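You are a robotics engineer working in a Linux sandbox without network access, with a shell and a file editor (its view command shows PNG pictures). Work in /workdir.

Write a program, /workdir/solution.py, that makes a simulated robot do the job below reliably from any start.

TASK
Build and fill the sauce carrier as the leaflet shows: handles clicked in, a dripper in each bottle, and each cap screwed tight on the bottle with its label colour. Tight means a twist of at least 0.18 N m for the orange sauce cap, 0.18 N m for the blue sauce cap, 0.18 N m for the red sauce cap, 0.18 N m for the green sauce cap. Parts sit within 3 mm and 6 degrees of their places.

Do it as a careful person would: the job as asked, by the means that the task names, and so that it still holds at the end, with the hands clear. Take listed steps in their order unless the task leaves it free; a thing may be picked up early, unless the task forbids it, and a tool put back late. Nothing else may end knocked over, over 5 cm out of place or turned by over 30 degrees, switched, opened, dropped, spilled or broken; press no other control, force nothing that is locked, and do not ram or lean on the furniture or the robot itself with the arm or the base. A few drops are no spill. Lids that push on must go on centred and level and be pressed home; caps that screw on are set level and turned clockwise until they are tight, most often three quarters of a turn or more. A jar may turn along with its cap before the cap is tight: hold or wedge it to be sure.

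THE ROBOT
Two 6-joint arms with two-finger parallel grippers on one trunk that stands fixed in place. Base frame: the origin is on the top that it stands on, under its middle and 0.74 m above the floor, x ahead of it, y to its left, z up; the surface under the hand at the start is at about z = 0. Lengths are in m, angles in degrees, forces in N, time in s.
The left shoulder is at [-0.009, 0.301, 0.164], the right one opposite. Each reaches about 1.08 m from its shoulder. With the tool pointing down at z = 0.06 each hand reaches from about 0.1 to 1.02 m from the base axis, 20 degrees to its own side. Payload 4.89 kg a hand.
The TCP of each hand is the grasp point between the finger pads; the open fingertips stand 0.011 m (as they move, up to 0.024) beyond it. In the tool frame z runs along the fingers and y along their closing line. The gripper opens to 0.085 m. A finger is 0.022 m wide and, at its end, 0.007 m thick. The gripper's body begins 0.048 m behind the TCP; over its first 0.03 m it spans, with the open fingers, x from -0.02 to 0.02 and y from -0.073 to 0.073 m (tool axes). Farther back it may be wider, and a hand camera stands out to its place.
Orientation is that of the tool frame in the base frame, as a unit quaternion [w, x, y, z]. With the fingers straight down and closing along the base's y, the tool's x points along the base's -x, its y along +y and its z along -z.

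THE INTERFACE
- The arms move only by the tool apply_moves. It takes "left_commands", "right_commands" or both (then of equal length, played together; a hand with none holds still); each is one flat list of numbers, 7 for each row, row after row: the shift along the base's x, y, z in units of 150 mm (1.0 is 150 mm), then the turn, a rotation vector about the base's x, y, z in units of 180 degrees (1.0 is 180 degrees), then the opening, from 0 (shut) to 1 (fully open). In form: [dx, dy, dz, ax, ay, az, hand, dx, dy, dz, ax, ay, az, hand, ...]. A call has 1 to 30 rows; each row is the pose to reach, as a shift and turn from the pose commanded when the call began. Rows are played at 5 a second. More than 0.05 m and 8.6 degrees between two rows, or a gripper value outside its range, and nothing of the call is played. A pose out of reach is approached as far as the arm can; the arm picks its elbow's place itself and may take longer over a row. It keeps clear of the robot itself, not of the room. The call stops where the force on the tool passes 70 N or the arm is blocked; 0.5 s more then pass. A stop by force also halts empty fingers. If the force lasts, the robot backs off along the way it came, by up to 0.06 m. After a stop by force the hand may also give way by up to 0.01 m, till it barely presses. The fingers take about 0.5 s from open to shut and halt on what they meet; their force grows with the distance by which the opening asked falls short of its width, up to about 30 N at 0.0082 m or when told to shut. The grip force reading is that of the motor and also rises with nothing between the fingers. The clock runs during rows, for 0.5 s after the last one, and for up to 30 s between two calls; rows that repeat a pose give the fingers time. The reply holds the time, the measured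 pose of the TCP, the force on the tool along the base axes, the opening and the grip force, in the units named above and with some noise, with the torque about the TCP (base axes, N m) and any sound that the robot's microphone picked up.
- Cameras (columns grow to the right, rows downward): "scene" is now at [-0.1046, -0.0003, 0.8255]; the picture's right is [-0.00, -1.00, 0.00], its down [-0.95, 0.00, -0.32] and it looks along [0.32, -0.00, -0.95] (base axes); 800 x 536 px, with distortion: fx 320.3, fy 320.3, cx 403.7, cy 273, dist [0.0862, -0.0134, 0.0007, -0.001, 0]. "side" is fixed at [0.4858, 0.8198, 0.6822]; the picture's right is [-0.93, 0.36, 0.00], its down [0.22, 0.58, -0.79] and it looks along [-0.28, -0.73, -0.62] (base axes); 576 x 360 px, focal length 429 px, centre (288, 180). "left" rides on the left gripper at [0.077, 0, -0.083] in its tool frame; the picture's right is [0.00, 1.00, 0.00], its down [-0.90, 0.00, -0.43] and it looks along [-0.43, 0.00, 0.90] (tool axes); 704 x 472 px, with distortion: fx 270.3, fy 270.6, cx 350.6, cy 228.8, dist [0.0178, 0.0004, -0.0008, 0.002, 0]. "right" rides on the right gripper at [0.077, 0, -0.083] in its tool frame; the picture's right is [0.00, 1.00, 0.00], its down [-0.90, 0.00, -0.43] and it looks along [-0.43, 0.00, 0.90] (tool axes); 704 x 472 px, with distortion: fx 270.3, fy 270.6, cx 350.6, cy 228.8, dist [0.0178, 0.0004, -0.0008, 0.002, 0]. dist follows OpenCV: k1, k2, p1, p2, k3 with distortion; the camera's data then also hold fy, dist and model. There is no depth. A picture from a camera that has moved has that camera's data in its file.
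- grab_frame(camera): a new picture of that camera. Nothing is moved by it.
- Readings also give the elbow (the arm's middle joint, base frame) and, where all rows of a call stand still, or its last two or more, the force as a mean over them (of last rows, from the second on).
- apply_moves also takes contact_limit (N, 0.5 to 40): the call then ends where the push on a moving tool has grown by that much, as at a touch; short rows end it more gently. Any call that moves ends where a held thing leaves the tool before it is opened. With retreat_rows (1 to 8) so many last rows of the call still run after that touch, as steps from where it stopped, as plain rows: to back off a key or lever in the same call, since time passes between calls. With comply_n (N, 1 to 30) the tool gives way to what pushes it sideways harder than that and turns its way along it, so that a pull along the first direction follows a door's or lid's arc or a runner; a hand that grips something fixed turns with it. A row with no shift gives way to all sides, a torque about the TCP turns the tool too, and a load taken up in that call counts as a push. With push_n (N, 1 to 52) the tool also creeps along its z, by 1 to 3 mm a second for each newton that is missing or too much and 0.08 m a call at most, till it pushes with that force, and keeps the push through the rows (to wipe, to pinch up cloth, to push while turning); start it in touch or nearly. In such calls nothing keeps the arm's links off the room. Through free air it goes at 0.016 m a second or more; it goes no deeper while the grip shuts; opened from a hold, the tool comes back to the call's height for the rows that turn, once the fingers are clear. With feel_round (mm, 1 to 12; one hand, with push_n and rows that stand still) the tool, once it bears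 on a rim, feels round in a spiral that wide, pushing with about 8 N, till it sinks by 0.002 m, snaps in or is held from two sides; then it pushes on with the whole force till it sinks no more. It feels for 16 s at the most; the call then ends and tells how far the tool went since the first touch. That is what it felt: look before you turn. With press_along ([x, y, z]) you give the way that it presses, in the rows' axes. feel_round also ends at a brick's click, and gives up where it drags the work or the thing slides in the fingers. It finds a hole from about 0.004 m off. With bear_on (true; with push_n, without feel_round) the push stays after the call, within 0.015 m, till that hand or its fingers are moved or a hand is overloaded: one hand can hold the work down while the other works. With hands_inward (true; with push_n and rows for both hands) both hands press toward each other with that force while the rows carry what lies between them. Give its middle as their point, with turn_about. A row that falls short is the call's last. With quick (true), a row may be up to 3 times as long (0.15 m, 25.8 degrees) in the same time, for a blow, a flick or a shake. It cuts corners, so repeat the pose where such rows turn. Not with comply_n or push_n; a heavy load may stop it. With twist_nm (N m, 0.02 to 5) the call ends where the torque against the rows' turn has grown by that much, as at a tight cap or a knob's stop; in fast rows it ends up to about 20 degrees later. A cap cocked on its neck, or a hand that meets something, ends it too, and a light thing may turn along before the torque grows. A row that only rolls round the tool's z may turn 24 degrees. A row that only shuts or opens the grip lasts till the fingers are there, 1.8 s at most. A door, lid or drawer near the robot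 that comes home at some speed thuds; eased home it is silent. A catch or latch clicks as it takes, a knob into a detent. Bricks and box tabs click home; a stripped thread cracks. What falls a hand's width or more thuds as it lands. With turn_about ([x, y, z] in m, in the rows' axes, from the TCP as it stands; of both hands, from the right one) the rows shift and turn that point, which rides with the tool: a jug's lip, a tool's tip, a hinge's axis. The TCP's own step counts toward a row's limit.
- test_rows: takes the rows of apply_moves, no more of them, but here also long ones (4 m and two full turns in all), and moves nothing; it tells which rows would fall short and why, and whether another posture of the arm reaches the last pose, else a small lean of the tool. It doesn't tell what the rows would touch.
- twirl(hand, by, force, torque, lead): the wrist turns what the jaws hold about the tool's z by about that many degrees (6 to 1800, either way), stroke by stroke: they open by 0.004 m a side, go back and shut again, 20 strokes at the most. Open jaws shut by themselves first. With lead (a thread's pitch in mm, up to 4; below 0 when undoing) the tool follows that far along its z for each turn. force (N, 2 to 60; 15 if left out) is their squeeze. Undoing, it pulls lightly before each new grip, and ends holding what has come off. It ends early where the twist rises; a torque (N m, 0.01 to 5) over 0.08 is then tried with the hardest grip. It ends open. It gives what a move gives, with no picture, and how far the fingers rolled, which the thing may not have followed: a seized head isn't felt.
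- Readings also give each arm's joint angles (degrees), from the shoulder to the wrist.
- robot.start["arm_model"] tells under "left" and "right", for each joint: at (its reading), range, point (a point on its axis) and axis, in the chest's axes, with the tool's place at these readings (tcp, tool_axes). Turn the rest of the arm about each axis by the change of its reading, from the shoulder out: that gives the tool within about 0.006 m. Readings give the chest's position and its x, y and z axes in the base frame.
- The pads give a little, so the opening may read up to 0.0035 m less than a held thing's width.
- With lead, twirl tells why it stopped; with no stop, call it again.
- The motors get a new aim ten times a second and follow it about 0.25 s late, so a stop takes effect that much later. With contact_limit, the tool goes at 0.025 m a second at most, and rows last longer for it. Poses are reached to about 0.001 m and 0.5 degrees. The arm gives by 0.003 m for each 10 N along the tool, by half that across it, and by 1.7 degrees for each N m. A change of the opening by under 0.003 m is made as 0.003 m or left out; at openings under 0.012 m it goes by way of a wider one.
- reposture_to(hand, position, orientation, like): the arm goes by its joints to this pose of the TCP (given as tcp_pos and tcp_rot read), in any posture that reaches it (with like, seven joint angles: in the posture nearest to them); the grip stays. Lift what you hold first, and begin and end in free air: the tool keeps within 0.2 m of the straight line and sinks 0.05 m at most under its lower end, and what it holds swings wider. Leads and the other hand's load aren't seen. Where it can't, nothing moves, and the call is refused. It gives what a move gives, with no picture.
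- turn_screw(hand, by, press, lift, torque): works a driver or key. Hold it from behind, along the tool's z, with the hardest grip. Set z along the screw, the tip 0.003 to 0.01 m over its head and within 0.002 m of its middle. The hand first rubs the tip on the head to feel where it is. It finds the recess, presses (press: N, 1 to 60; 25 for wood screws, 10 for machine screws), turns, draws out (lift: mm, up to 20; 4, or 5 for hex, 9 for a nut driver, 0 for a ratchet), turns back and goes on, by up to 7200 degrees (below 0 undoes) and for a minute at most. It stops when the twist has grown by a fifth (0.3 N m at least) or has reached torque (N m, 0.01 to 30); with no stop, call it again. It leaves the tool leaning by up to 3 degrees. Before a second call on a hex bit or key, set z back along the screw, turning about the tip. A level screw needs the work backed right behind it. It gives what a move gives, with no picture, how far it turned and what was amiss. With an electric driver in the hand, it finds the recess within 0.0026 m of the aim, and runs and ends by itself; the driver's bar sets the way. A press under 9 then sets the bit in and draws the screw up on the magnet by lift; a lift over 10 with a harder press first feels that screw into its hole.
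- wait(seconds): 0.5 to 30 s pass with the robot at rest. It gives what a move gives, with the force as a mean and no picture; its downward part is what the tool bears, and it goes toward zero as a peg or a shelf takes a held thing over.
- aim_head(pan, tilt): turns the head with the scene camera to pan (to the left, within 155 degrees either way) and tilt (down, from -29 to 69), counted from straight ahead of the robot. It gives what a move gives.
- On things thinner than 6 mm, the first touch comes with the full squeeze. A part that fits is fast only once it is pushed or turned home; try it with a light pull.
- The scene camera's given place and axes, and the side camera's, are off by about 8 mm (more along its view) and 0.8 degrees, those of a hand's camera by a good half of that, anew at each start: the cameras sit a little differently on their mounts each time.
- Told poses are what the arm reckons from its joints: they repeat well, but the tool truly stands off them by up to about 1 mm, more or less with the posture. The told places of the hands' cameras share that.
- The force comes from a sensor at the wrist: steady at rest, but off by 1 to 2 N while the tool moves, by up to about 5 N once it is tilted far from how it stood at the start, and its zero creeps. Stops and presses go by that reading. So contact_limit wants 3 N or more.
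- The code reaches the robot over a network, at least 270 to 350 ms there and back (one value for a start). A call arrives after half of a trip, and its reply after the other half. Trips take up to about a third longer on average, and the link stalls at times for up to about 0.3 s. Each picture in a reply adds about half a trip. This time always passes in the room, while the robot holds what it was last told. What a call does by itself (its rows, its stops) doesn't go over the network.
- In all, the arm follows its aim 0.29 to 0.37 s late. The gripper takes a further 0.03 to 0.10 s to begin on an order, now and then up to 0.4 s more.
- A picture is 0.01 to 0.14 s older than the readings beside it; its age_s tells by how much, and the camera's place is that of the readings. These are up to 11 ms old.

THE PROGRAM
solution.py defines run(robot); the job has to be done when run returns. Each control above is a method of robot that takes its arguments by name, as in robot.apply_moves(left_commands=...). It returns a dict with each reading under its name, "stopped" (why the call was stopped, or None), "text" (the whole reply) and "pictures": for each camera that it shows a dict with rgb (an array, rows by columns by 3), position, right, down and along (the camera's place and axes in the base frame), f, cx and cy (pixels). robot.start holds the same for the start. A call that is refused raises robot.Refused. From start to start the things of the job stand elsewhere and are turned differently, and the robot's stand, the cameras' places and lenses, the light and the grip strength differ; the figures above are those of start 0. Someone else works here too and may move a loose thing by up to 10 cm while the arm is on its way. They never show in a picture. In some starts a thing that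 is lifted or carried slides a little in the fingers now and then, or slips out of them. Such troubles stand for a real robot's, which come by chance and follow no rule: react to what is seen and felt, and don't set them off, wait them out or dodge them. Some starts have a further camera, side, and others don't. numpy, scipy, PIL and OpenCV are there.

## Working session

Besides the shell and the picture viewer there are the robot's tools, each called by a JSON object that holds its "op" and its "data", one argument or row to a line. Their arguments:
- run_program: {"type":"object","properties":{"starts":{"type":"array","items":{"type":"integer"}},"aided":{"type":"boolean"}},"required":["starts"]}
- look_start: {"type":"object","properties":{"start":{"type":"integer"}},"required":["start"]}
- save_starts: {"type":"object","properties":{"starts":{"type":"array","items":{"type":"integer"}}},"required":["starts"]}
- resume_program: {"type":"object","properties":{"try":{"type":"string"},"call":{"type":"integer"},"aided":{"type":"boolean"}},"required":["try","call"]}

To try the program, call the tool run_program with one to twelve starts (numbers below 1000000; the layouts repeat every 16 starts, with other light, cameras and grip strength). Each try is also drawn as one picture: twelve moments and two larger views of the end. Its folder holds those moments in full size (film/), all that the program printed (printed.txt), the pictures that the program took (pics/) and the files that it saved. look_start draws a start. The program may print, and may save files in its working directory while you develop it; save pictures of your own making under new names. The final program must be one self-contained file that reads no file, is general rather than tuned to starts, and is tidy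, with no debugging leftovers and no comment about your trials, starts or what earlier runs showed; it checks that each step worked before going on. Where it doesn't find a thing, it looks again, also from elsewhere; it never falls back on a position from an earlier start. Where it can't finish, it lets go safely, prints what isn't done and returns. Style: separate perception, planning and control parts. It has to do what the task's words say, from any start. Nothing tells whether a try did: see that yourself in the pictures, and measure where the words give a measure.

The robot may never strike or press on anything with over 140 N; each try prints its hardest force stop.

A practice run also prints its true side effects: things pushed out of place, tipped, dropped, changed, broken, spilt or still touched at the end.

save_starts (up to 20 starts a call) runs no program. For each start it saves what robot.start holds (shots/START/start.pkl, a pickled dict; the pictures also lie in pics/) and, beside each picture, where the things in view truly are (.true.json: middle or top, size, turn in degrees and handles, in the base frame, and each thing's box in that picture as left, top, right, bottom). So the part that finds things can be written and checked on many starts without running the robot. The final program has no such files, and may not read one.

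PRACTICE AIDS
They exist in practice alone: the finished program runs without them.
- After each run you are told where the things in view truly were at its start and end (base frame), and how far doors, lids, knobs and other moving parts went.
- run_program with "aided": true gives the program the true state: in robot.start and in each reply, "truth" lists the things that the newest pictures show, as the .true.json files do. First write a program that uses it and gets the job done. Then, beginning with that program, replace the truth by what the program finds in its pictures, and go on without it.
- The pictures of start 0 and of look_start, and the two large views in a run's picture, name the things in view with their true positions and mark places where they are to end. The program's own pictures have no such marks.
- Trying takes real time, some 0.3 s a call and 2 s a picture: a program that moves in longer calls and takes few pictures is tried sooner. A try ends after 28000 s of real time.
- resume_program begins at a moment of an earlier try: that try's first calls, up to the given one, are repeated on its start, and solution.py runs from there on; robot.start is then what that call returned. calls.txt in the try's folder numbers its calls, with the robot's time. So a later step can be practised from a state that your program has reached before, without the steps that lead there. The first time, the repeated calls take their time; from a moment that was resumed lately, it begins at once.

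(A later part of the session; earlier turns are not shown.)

{"op": "run_program", "data": {
  "starts": [18,21,22,36,29,17,30,34,0,67],
  "aided": true
}}

```text
start 18: the program ran to its end; ended at 1112 s after 553 calls; force stops 1, the hardest at 70 N; side effects: none; picture: runs/020_start18/film.png
truly, at the start (base frame, m): sauce carrier base middle [0.309, 0.59, 0.036], turned -91.0 degrees; notched side slat middle [0.405, 0.9, 0.032], turned -90.0 degrees; notched side slat middle [0.347, 0.9, 0.032], turned -90.0 degrees; divider middle [0.285, 0.988, 0.032], turned -90.0 degrees; divider middle [0.285, 0.9, 0.032], turned -90.0 degrees; divider middle [0.285, 0.812, 0.032], turned -90.0 degrees; comeback sauce bottle middle [0.251, 0.24, 0.075], turned -90.0 degrees; white dripper middle [0.391, 0.389, 0.015], turned -90.0 degrees; ranch sauce bottle middle [0.391, 0.239, 0.075], turned -90.0 degrees; white dripper middle [0.321, 0.39, 0.015], turned -90.0 degrees; hot pepper sauce bottle middle [0.039, 0.13, 0.023], turned 169.0 degrees; green tomato sauce bottle middle [0.321, 0.24, 0.075], turned -90.0 degrees; white dripper middle [0.181, 0.39, 0.015], turned -90.0 degrees; wire carrier handle middle [0.205, 0.96, 0.041], turned 0.0 degrees; wire carrier handle middle [0.205, 0.84, 0.041], turned 0.0 degrees; orange sauce cap middle [0.321, 0.315, 0.019], turned -90.0 degrees
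truly, at the end (base frame, m): sauce carrier base middle [0.309, 0.59, 0.036], turned -91.0 degrees; notched side slat middle [0.34, 0.59, 0.04], turned -91.0 degrees; notched side slat middle [0.278, 0.591, 0.04], turned -91.0 degrees; divider middle [0.309, 0.533, 0.04], turned 179.0 degrees; divider middle [0.309, 0.591, 0.04], turned 179.0 degrees; divider middle [0.311, 0.647, 0.04], turned 179.0 degrees; comeback sauce bottle middle [0.309, 0.677, 0.083], turned -14.0 degrees; white dripper middle [0.384, 0.397, 0.015], turned -91.0 degrees; ranch sauce bottle middle [0.312, 0.62, 0.083], turned -17.0 degrees; white dripper middle [0.309, 0.677, 0.156], turned -46.0 degrees; hot pepper sauce bottle middle [0.308, 0.56, 0.083], turned 4.0 degrees; white dripper middle [0.4, 0.38, 0.015], turned -108.0 degrees; green tomato sauce bottle middle [0.308, 0.507, 0.083], turned -71.0 degrees; white dripper middle [0.313, 0.621, 0.156], turned -50.0 degrees; wire carrier handle middle [0.205, 0.96, 0.041], turned 0.0 degrees; wire carrier handle middle [0.205, 0.84, 0.041], turned 0.0 degrees
359 Setback: the red bottle does not go down into its place.
364 Setback: the bottle slipped out of the fingers.
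390 Setback: the bottle is not where it was.
531 Setback: the left arm stopped in row 2 (left hand): the force on the tool passed its limit at 70 N (the readin
552 Setback: no hand can bring the red dripper.
552 Setback: no hand can bring the red dripper.
552 Setback: no hand can bring the red dripper.
552 Setback: no hand can bring the red dripper.
552 Setback: no hand can bring the red dripper.
553 Not done: red dripper, green dripper, orange cap, blue cap, red cap, green cap, handle, handle.
calls 553 sim 1112 cpu 164

start 21: the program ran to its end; ended at 1399 s after 672 calls; force stops 0; side effects: none; picture: runs/020_start21/film.png
truly, at the start (base frame, m): sauce carrier base middle [0.32, 0.119, 0.036], turned -20.0 degrees; notched side slat middle [0.455, 0.45, 0.032], turned -90.0 degrees; notched side slat middle [0.397, 0.45, 0.032], turned -90.0 degrees; divider middle [0.335, 0.538, 0.032], turned -90.0 degrees; divider middle [0.335, 0.45, 0.032], turned -90.0 degrees; divider middle [0.335, 0.362, 0.032], turned -90.0 degrees; comeback sauce bottle middle [0.3, -0.21, 0.075], turned -90.0 degrees; white dripper middle [0.44, -0.06, 0.015], turned -90.0 degrees; ranch sauce bottle middle [0.44, -0.21, 0.075], turned -90.0 degrees; white dripper middle [0.37, -0.06, 0.015], turned -90.0 degrees; hot pepper sauce bottle middle [0.095, -0.091, 0.071], turned 65.0 degrees; white dripper middle [0.3, -0.06, 0.015], turned -90.0 degrees; green tomato sauce bottle middle [0.37, -0.21, 0.075], turned -90.0 degrees; white dripper middle [0.23, -0.06, 0.015], turned -90.0 degrees; wire carrier handle middle [0.255, 0.51, 0.041], turned 0.0 degrees; wire carrier handle middle [0.255, 0.39, 0.041], turned 0.0 degrees
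truly, at the end (base frame, m): sauce carrier base middle [0.322, 0.118, 0.036], turned -21.0 degrees; notched side slat middle [0.31, 0.09, 0.04], turned 159.0 degrees; notched side slat middle [0.332, 0.148, 0.04], turned 159.0 degrees; divider middle [0.267, 0.139, 0.04], turned -111.0 degrees; divider middle [0.374, 0.099, 0.04], turned -111.0 degrees; divider middle [0.321, 0.12, 0.04], turned -111.0 degrees; comeback sauce bottle middle [0.243, 0.148, 0.083], turned 174.0 degrees; white dripper middle [0.401, 0.087, 0.156], turned 162.0 degrees; ranch sauce bottle middle [0.295, 0.127, 0.083], turned 173.0 degrees; white dripper middle [0.295, 0.127, 0.156], turned 158.0 degrees; hot pepper sauce bottle middle [0.349, 0.109, 0.083], turned -46.0 degrees; white dripper middle [0.243, 0.148, 0.156], turned 160.0 degrees; green tomato sauce bottle middle [0.401, 0.088, 0.083], turned 173.0 degrees; white dripper middle [0.349, 0.109, 0.156], turned 145.0 degrees; wire carrier handle middle [0.442, 0.073, 0.089], turned -21.0 degrees; wire carrier handle middle [0.202, 0.164, 0.089], turned -21.0 degrees
93 Setback: the divider slipped out of the fingers.
672 The carrier is built and filled.
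calls 672 sim 1399 cpu 124

start 22: the program ran to its end; ended at 491 s after 174 calls; force stops 0; side effects: none; picture: runs/020_start22/film.png
truly, at the start (base frame, m): sauce carrier base middle [0.304, 0.518, 0.036], turned -158.0 degrees; notched side slat middle [0.454, 0.843, 0.032], turned -91.0 degrees; notched side slat middle [0.396, 0.843, 0.032], turned -91.0 degrees; divider middle [0.335, 0.932, 0.032], turned -91.0 degrees; divider middle [0.334, 0.844, 0.032], turned -91.0 degrees; divider middle [0.333, 0.756, 0.032], turned -91.0 degrees; comeback sauce bottle middle [0.3, 0.19, 0.075], turned -90.0 degrees; white dripper middle [0.44, 0.34, 0.015], turned -90.0 degrees; ranch sauce bottle middle [0.44, 0.19, 0.075], turned -90.0 degrees; white dripper middle [0.37, 0.34, 0.015], turned -90.0 degrees; hot pepper sauce bottle middle [0.243, 0.105, 0.071], turned -89.0 degrees; white dripper middle [0.3, 0.34, 0.015], turned -90.0 degrees; green tomato sauce bottle middle [0.37, 0.19, 0.075], turned -90.0 degrees; white dripper middle [0.23, 0.34, 0.015], turned -90.0 degrees; wire carrier handle middle [0.255, 0.905, 0.041], turned -1.0 degrees; wire carrier handle middle [0.253, 0.785, 0.041], turned -1.0 degrees
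truly, at the end (base frame, m): sauce carrier base middle [0.325, 0.538, 0.036], turned 161.0 degrees; notched side slat middle [0.315, 0.509, 0.04], turned -19.0 degrees; notched side slat middle [0.334, 0.567, 0.04], turned -19.0 degrees; divider middle [0.338, 0.931, 0.032], turned -91.0 degrees; divider middle [0.379, 0.52, 0.04], turned -109.0 degrees; divider middle [0.324, 0.538, 0.04], turned -109.0 degrees; comeback sauce bottle middle [0.3, 0.19, 0.075], turned -90.0 degrees; white dripper middle [0.44, 0.34, 0.015], turned -90.0 degrees; ranch sauce bottle middle [0.44, 0.19, 0.075], turned -90.0 degrees; white dripper middle [0.37, 0.34, 0.015], turned -90.0 degrees; hot pepper sauce bottle middle [0.243, 0.105, 0.071], turned -89.0 degrees; white dripper middle [0.3, 0.34, 0.015], turned -90.0 degrees; green tomato sauce bottle middle [0.37, 0.19, 0.075], turned -90.0 degrees; white dripper middle [0.23, 0.34, 0.015], turned -90.0 degrees; wire carrier handle middle [0.255, 0.905, 0.041], turned -1.0 degrees; wire carrier handle middle [0.253, 0.785, 0.041], turned -1.0 degrees
129 Setback: the divider slipped out of the fingers.
143 Setback: the divider is not where it was.
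149 Setback: the divider is not where it was.
163 Setback: the divider is not where it was.
173 Setback: the divider is not where it was.
174 Not done: divider, orange bottle, blue bottle, red bottle, green bottle, orange dripper, blue dripper, red dri
calls 174 sim 491 cpu 201

start 36: the program ran to its end; ended at 1380 s after 772 calls; force stops 0; side effects: none; picture: runs/020_start36/film.png
truly, at the start (base frame, m): sauce carrier base middle [0.237, 0.013, 0.036], turned 163.0 degrees; notched side slat middle [0.406, 0.3, 0.032], turned -90.0 degrees; notched side slat middle [0.348, 0.3, 0.032], turned -90.0 degrees; divider middle [0.286, 0.388, 0.032], turned -90.0 degrees; divider middle [0.286, 0.3, 0.032], turned -90.0 degrees; divider middle [0.286, 0.212, 0.032], turned -90.0 degrees; comeback sauce bottle middle [0.25, -0.36, 0.075], turned -90.0 degrees; white dripper middle [0.39, -0.179, 0.014], turned 52.0 degrees; ranch sauce bottle middle [0.39, -0.36, 0.075], turned -90.0 degrees; white dripper middle [0.301, -0.176, 0.015], turned -125.0 degrees; hot pepper sauce bottle middle [0.369, -0.212, 0.026], turned 108.0 degrees; white dripper middle [0.25, -0.21, 0.015], turned -90.0 degrees; green tomato sauce bottle middle [0.32, -0.36, 0.075], turned -90.0 degrees; white dripper middle [0.18, -0.21, 0.015], turned -90.0 degrees; wire carrier handle middle [0.206, 0.36, 0.041], turned 0.0 degrees; wire carrier handle middle [0.206, 0.24, 0.041], turned 0.0 degrees
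truly, at the end (base frame, m): sauce carrier base middle [0.241, 0.011, 0.036], turned 151.0 degrees; notched side slat middle [0.226, -0.016, 0.04], turned -29.0 degrees; notched side slat middle [0.257, 0.037, 0.04], turned -29.0 degrees; divider middle [0.193, 0.039, 0.04], turned 60.0 degrees; divider middle [0.291, -0.018, 0.04], turned -120.0 degrees; divider middle [0.242, 0.01, 0.04], turned -120.0 degrees; comeback sauce bottle middle [0.313, -0.033, 0.083], turned -29.0 degrees; white dripper middle [0.278, -0.101, 0.01], turned -161.0 degrees; ranch sauce bottle middle [0.265, -0.004, 0.083], turned -29.0 degrees; white dripper middle [0.314, -0.033, 0.156], turned -111.0 degrees; hot pepper sauce bottle middle [0.214, 0.024, 0.083], turned -129.0 degrees; white dripper middle [0.265, -0.004, 0.156], turned -59.0 degrees; green tomato sauce bottle middle [0.165, 0.051, 0.083], turned -14.0 degrees; white dripper middle [0.214, 0.024, 0.156], turned -60.0 degrees; wire carrier handle middle [0.206, 0.36, 0.041], turned 0.0 degrees; wire carrier handle middle [0.206, 0.24, 0.041], turned 0.0 degrees
318 Setback: the slat does not go down into its place.
746 Setback: the right arm fell short of its aim.
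768 Setback: the dripper is not where it was.
768 Setback: no hand can bring the green dripper.
768 Setback: no hand can bring the green dripper.
768 Setback: no hand can bring the green dripper.
768 Setback: no hand can bring the green dripper.
772 Not done: green dripper, orange cap, blue cap, red cap, green cap, handle, handle.
calls 772 sim 1380 cpu 160

start 29: the program ran to its end; ended at 1516 s after 727 calls; force stops 0; side effects: none; picture: runs/020_start29/film.png
truly, at the start (base frame, m): sauce carrier base middle [0.316, 0.139, 0.036], turned 163.0 degrees; notched side slat middle [0.455, 0.45, 0.032], turned -90.0 degrees; notched side slat middle [0.397, 0.45, 0.032], turned -90.0 degrees; divider middle [0.335, 0.538, 0.032], turned -90.0 degrees; divider middle [0.335, 0.45, 0.032], turned -90.0 degrees; divider middle [0.335, 0.362, 0.032], turned -90.0 degrees; comeback sauce bottle middle [0.3, -0.21, 0.075], turned -90.0 degrees; white dripper middle [0.44, -0.06, 0.015], turned -90.0 degrees; ranch sauce bottle middle [0.44, -0.21, 0.075], turned -90.0 degrees; white dripper middle [0.37, -0.06, 0.015], turned -90.0 degrees; hot pepper sauce bottle middle [0.12, -0.088, 0.071], turned 171.0 degrees; white dripper middle [0.3, -0.06, 0.015], turned -90.0 degrees; green tomato sauce bottle middle [0.37, -0.21, 0.075], turned -90.0 degrees; white dripper middle [0.23, -0.06, 0.015], turned -90.0 degrees; wire carrier handle middle [0.255, 0.51, 0.041], turned 0.0 degrees; wire carrier handle middle [0.255, 0.39, 0.041], turned 0.0 degrees
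truly, at the end (base frame, m): sauce carrier base middle [0.318, 0.139, 0.036], turned 163.0 degrees; notched side slat middle [0.326, 0.168, 0.04], turned -17.0 degrees; notched side slat middle [0.309, 0.109, 0.04], turned 163.0 degrees; divider middle [0.263, 0.155, 0.04], turned -107.0 degrees; divider middle [0.371, 0.123, 0.04], turned -106.0 degrees; divider middle [0.317, 0.139, 0.04], turned -106.0 degrees; comeback sauce bottle middle [0.399, 0.115, 0.083], turned 176.0 degrees; white dripper middle [0.236, 0.164, 0.156], turned 167.0 degrees; ranch sauce bottle middle [0.345, 0.131, 0.083], turned 168.0 degrees; white dripper middle [0.29, 0.147, 0.156], turned 161.0 degrees; hot pepper sauce bottle middle [0.29, 0.147, 0.083], turned 91.0 degrees; white dripper middle [0.345, 0.131, 0.156], turned 167.0 degrees; green tomato sauce bottle middle [0.236, 0.164, 0.083], turned -178.0 degrees; white dripper middle [0.399, 0.115, 0.156], turned 157.0 degrees; wire carrier handle middle [0.195, 0.176, 0.089], turned -16.0 degrees; wire carrier handle middle [0.441, 0.103, 0.089], turned -17.0 degrees
248 Setback: the bottle slipped out of the fingers.
727 The carrier is built and filled.
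calls 727 sim 1516 cpu 140

start 17: the program ran to its end; ended at 1554 s after 351 calls; force stops 0; side effects: none; picture: runs/020_start17/film.png
truly, at the start (base frame, m): sauce carrier base middle [0.343, 0.135, 0.036], turned -131.0 degrees; notched side slat middle [0.455, 0.45, 0.032], turned -90.0 degrees; notched side slat middle [0.397, 0.45, 0.032], turned -90.0 degrees; divider middle [0.335, 0.538, 0.032], turned -90.0 degrees; divider middle [0.335, 0.45, 0.032], turned -90.0 degrees; divider middle [0.335, 0.362, 0.032], turned -90.0 degrees; comeback sauce bottle middle [0.3, -0.21, 0.075], turned -90.0 degrees; white dripper middle [0.44, -0.06, 0.015], turned -90.0 degrees; ranch sauce bottle middle [0.44, -0.21, 0.075], turned -90.0 degrees; white dripper middle [0.37, -0.06, 0.015], turned -90.0 degrees; hot pepper sauce bottle middle [0.218, -0.157, 0.075], turned -117.0 degrees; white dripper middle [0.3, -0.06, 0.015], turned -90.0 degrees; green tomato sauce bottle middle [0.37, -0.21, 0.075], turned -90.0 degrees; white dripper middle [0.23, -0.06, 0.015], turned -90.0 degrees; wire carrier handle middle [0.255, 0.51, 0.041], turned 0.0 degrees; wire carrier handle middle [0.255, 0.39, 0.041], turned 0.0 degrees
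truly, at the end (base frame, m): sauce carrier base middle [0.343, 0.136, 0.036], turned -131.0 degrees; notched side slat middle [0.319, 0.156, 0.04], turned -131.0 degrees; notched side slat middle [0.366, 0.115, 0.04], turned -131.0 degrees; divider middle [0.381, 0.178, 0.04], turned 139.0 degrees; divider middle [0.342, 0.135, 0.04], turned 138.0 degrees; divider middle [0.338, 0.363, 0.032], turned -90.0 degrees; comeback sauce bottle middle [0.3, -0.21, 0.075], turned -90.0 degrees; white dripper middle [0.44, -0.06, 0.015], turned -90.0 degrees; ranch sauce bottle middle [0.44, -0.21, 0.075], turned -90.0 degrees; white dripper middle [0.37, -0.06, 0.015], turned -90.0 degrees; hot pepper sauce bottle middle [0.218, -0.157, 0.075], turned -117.0 degrees; white dripper middle [0.3, -0.06, 0.015], turned -90.0 degrees; green tomato sauce bottle middle [0.37, -0.21, 0.075], turned -90.0 degrees; white dripper middle [0.23, -0.06, 0.015], turned -90.0 degrees; wire carrier handle middle [0.255, 0.51, 0.041], turned 0.0 degrees; wire carrier handle middle [0.255, 0.39, 0.041], turned 0.0 degrees
117 Setback: the divider slipped out of the fingers.
168 Setback: the divider is not where it was.
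194 Trying another viewpoint: the left arm has no free way.
214 Setback: it can't find: divider.
250 Setback: the divider is not where it was.
280 Trying another viewpoint: the left arm has no free way.
280 Trying another viewpoint: the left arm has no free way.
280 Trying another viewpoint: the left arm has no free way.
280 Trying another viewpoint: the left arm has no free way.
300 Setback: it can't find: divider.
325 Trying another viewpoint: the left arm has no free way.
348 Setback: it can't find: divider.
351 Not done: divider, orange bottle, blue bottle, red bottle, green bottle, orange dripper, blue dripper, red dri
calls 351 sim 1554 cpu 814

start 30: the program ran to its end; ended at 1399 s after 643 calls; force stops 0; side effects: none; picture: runs/020_start30/film.png
truly, at the start (base frame, m): sauce carrier base middle [0.319, 0.186, 0.036], turned -156.0 degrees; notched side slat middle [0.455, 0.45, 0.032], turned -90.0 degrees; notched side slat middle [0.397, 0.45, 0.032], turned -90.0 degrees; divider middle [0.335, 0.538, 0.032], turned -90.0 degrees; divider middle [0.335, 0.45, 0.032], turned -90.0 degrees; divider middle [0.335, 0.362, 0.032], turned -90.0 degrees; comeback sauce bottle middle [0.3, -0.21, 0.075], turned -90.0 degrees; white dripper middle [0.44, -0.06, 0.015], turned -90.0 degrees; ranch sauce bottle middle [0.44, -0.21, 0.075], turned -90.0 degrees; white dripper middle [0.37, -0.06, 0.015], turned -90.0 degrees; hot pepper sauce bottle middle [0.22, -0.143, 0.075], turned -131.0 degrees; white dripper middle [0.3, -0.06, 0.015], turned -90.0 degrees; green tomato sauce bottle middle [0.37, -0.21, 0.075], turned -90.0 degrees; white dripper middle [0.23, -0.06, 0.015], turned -90.0 degrees; wire carrier handle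 middle [0.255, 0.51, 0.041], turned 0.0 degrees; wire carrier handle middle [0.255, 0.39, 0.041], turned 0.0 degrees
truly, at the end (base frame, m): sauce carrier base middle [0.321, 0.186, 0.036], turned -156.0 degrees; notched side slat middle [0.333, 0.158, 0.04], turned -157.0 degrees; notched side slat middle [0.309, 0.215, 0.04], turned -156.0 degrees; divider middle [0.268, 0.163, 0.04], turned 113.0 degrees; divider middle [0.373, 0.21, 0.04], turned -67.0 degrees; divider middle [0.321, 0.186, 0.04], turned -66.0 degrees; comeback sauce bottle middle [0.399, 0.22, 0.083], turned -161.0 degrees; white dripper middle [0.242, 0.152, 0.156], turned 156.0 degrees; ranch sauce bottle middle [0.347, 0.197, 0.083], turned -176.0 degrees; white dripper middle [0.294, 0.175, 0.156], turned 169.0 degrees; hot pepper sauce bottle middle [0.294, 0.175, 0.083], turned 144.0 degrees; white dripper middle [0.347, 0.196, 0.156], turned -166.0 degrees; green tomato sauce bottle middle [0.242, 0.152, 0.083], turned 170.0 degrees; white dripper middle [0.399, 0.22, 0.156], turned -176.0 degrees; wire carrier handle middle [0.203, 0.135, 0.089], turned -156.0 degrees; wire carrier handle middle [0.438, 0.238, 0.089], turned 23.0 degrees
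643 The carrier is built and filled.
calls 643 sim 1399 cpu 137

start 34: the program ran to its end; ended at 905 s after 275 calls; force stops 0; side effects: none; picture: runs/020_start34/film.png
truly, at the start (base frame, m): sauce carrier base middle [0.309, 0.59, 0.036], turned -91.0 degrees; notched side slat middle [0.405, 0.9, 0.032], turned -90.0 degrees; notched side slat middle [0.347, 0.9, 0.032], turned -90.0 degrees; divider middle [0.285, 0.988, 0.032], turned -90.0 degrees; divider middle [0.285, 0.9, 0.032], turned -90.0 degrees; divider middle [0.285, 0.812, 0.032], turned -90.0 degrees; comeback sauce bottle middle [0.251, 0.24, 0.075], turned -90.0 degrees; white dripper middle [0.391, 0.389, 0.015], turned -90.0 degrees; ranch sauce bottle middle [0.391, 0.239, 0.075], turned -90.0 degrees; white dripper middle [0.321, 0.39, 0.015], turned -90.0 degrees; hot pepper sauce bottle middle [0.039, 0.13, 0.023], turned 169.0 degrees; white dripper middle [0.251, 0.39, 0.015], turned -90.0 degrees; green tomato sauce bottle middle [0.321, 0.24, 0.075], turned -90.0 degrees; white dripper middle [0.181, 0.39, 0.015], turned -90.0 degrees; wire carrier handle middle [0.205, 0.96, 0.041], turned 0.0 degrees; wire carrier handle middle [0.205, 0.84, 0.041], turned 0.0 degrees
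truly, at the end (base frame, m): sauce carrier base middle [0.309, 0.59, 0.036], turned -91.0 degrees; notched side slat middle [0.405, 0.9, 0.032], turned -90.0 degrees; notched side slat middle [0.347, 0.9, 0.032], turned -90.0 degrees; divider middle [0.285, 0.988, 0.032], turned -90.0 degrees; divider middle [0.285, 0.9, 0.032], turned -90.0 degrees; divider middle [0.285, 0.812, 0.032], turned -90.0 degrees; comeback sauce bottle middle [0.251, 0.24, 0.075], turned -90.0 degrees; white dripper middle [0.391, 0.389, 0.015], turned -90.0 degrees; ranch sauce bottle middle [0.391, 0.239, 0.075], turned -90.0 degrees; white dripper middle [0.321, 0.39, 0.015], turned -90.0 degrees; hot pepper sauce bottle middle [0.039, 0.13, 0.023], turned 169.0 degrees; white dripper middle [0.251, 0.39, 0.015], turned -90.0 degrees; green tomato sauce bottle middle [0.321, 0.24, 0.075], turned -90.0 degrees; white dripper middle [0.181, 0.39, 0.015], turned -90.0 degrees; wire carrier handle middle [0.205, 0.96, 0.041], turned 0.0 degrees; wire carrier handle middle [0.205, 0.84, 0.041], turned 0.0 degrees
73 Setback: it can't find: blue tray, handle.
117 Setback: it can't find: blue tray, bottle, handle.
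165 Setback: it can't find: blue tray, handle.
222 Setback: it can't find: blue tray, handle.
273 Setback: it can't find: blue tray, handle.
275 Not done: slat, slat, divider, divider, divider, orange bottle, blue bottle, red bottle, green bottle, orange 
calls 275 sim 905 cpu 250

start 0: the program ran to its end; ended at 2064 s after 821 calls; force stops 0; side effects: none; picture: runs/020_start0/film.png
truly, at the start (base frame, m): sauce carrier base middle [0.23, -0.019, 0.036], turned -34.0 degrees; notched side slat middle [0.406, 0.3, 0.032], turned -90.0 degrees; notched side slat middle [0.348, 0.3, 0.032], turned -90.0 degrees; divider middle [0.286, 0.388, 0.032], turned -90.0 degrees; divider middle [0.286, 0.3, 0.032], turned -90.0 degrees; divider middle [0.286, 0.212, 0.032], turned -90.0 degrees; comeback sauce bottle middle [0.25, -0.36, 0.075], turned -90.0 degrees; white dripper middle [0.39, -0.21, 0.015], turned -90.0 degrees; ranch sauce bottle middle [0.39, -0.36, 0.075], turned -90.0 degrees; white dripper middle [0.32, -0.21, 0.015], turned -90.0 degrees; hot pepper sauce bottle middle [-0.048, -0.181, 0.023], turned 44.0 degrees; white dripper middle [0.25, -0.21, 0.015], turned -90.0 degrees; green tomato sauce bottle middle [0.32, -0.36, 0.075], turned -90.0 degrees; white dripper middle [0.18, -0.21, 0.015], turned -90.0 degrees; wire carrier handle middle [0.206, 0.36, 0.041], turned 0.0 degrees; wire carrier handle middle [0.206, 0.24, 0.041], turned 0.0 degrees
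truly, at the end (base frame, m): sauce carrier base middle [0.232, -0.02, 0.036], turned -48.0 degrees; notched side slat middle [0.254, 0.002, 0.04], turned -48.0 degrees; notched side slat middle [0.208, -0.039, 0.04], turned -48.0 degrees; divider middle [0.27, -0.06, 0.04], turned -138.0 degrees; divider middle [0.231, -0.019, 0.04], turned -138.0 degrees; divider middle [0.194, 0.023, 0.04], turned -138.0 degrees; comeback sauce bottle middle [0.175, 0.044, 0.083], turned -132.0 degrees; white dripper middle [0.175, 0.045, 0.156], turned 177.0 degrees; ranch sauce bottle middle [0.211, 0.003, 0.083], turned -142.0 degrees; white dripper middle [0.211, 0.002, 0.156], turned -172.0 degrees; hot pepper sauce bottle middle [0.25, -0.04, 0.083], turned 27.0 degrees; white dripper middle [0.25, -0.04, 0.156], turned 170.0 degrees; green tomato sauce bottle middle [0.289, -0.083, 0.083], turned -171.0 degrees; white dripper middle [0.288, -0.083, 0.156], turned 148.0 degrees; wire carrier handle middle [0.317, -0.115, 0.089], turned -48.0 degrees; wire carrier handle middle [0.146, 0.076, 0.089], turned 132.0 degrees
73 Setback: it can't find: bottle.
182 Setback: the divider slipped out of the fingers.
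821 The carrier is built and filled.
calls 821 sim 2064 cpu 361

start 67: the program ran to its end; ended at 1354 s after 613 calls; force stops 0; side effects: none; picture: runs/020_start67/film.png
truly, at the start (base frame, m): sauce carrier base middle [0.332, 0.142, 0.036], turned -84.0 degrees; notched side slat middle [0.455, 0.45, 0.032], turned -90.0 degrees; notched side slat middle [0.397, 0.45, 0.032], turned -90.0 degrees; divider middle [0.335, 0.538, 0.032], turned -90.0 degrees; divider middle [0.335, 0.45, 0.032], turned -90.0 degrees; divider middle [0.335, 0.362, 0.032], turned -90.0 degrees; comeback sauce bottle middle [0.3, -0.21, 0.075], turned -90.0 degrees; white dripper middle [0.44, -0.06, 0.015], turned -90.0 degrees; ranch sauce bottle middle [0.44, -0.21, 0.075], turned -90.0 degrees; white dripper middle [0.37, -0.06, 0.015], turned -90.0 degrees; hot pepper sauce bottle middle [0.091, -0.132, 0.071], turned 27.0 degrees; white dripper middle [0.3, -0.06, 0.015], turned -90.0 degrees; green tomato sauce bottle middle [0.37, -0.21, 0.075], turned -90.0 degrees; white dripper middle [0.23, -0.06, 0.015], turned -90.0 degrees; wire carrier handle middle [0.255, 0.51, 0.041], turned 0.0 degrees; wire carrier handle middle [0.255, 0.39, 0.041], turned 0.0 degrees
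truly, at the end (base frame, m): sauce carrier base middle [0.334, 0.142, 0.036], turned -84.0 degrees; notched side slat middle [0.303, 0.139, 0.04], turned -84.0 degrees; notched side slat middle [0.364, 0.146, 0.04], turned -84.0 degrees; divider middle [0.34, 0.087, 0.04], turned -174.0 degrees; divider middle [0.327, 0.199, 0.04], turned -174.0 degrees; divider middle [0.333, 0.143, 0.04], turned -174.0 degrees; comeback sauce bottle middle [0.325, 0.228, 0.083], turned -161.0 degrees; white dripper middle [0.343, 0.057, 0.156], turned 143.0 degrees; ranch sauce bottle middle [0.33, 0.17, 0.083], turned 163.0 degrees; white dripper middle [0.33, 0.171, 0.156], turned 162.0 degrees; hot pepper sauce bottle middle [0.337, 0.115, 0.083], turned -60.0 degrees; white dripper middle [0.326, 0.227, 0.156], turned -166.0 degrees; green tomato sauce bottle middle [0.343, 0.057, 0.083], turned 158.0 degrees; white dripper middle [0.337, 0.114, 0.156], turned 168.0 degrees; wire carrier handle middle [0.348, 0.015, 0.089], turned -85.0 degrees; wire carrier handle middle [0.32, 0.269, 0.089], turned 96.0 degrees
613 The carrier is built and filled.
calls 613 sim 1354 cpu 125
```

```bash
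cd /workdir; ls; wc -l src/*.py
```

```text
dev
pics
runs
shots
solution.py
src
start0
truth16.txt
    23 src/a_head.py
   251 src/b_geometry.py
   268 src/c_kit.py
   252 src/d_vision.py
   326 src/e_finding.py
   223 src/f_arm.py
   304 src/g_plans.py
   203 src/h_hand.py
   430 src/i_job.py
  2280 total
```

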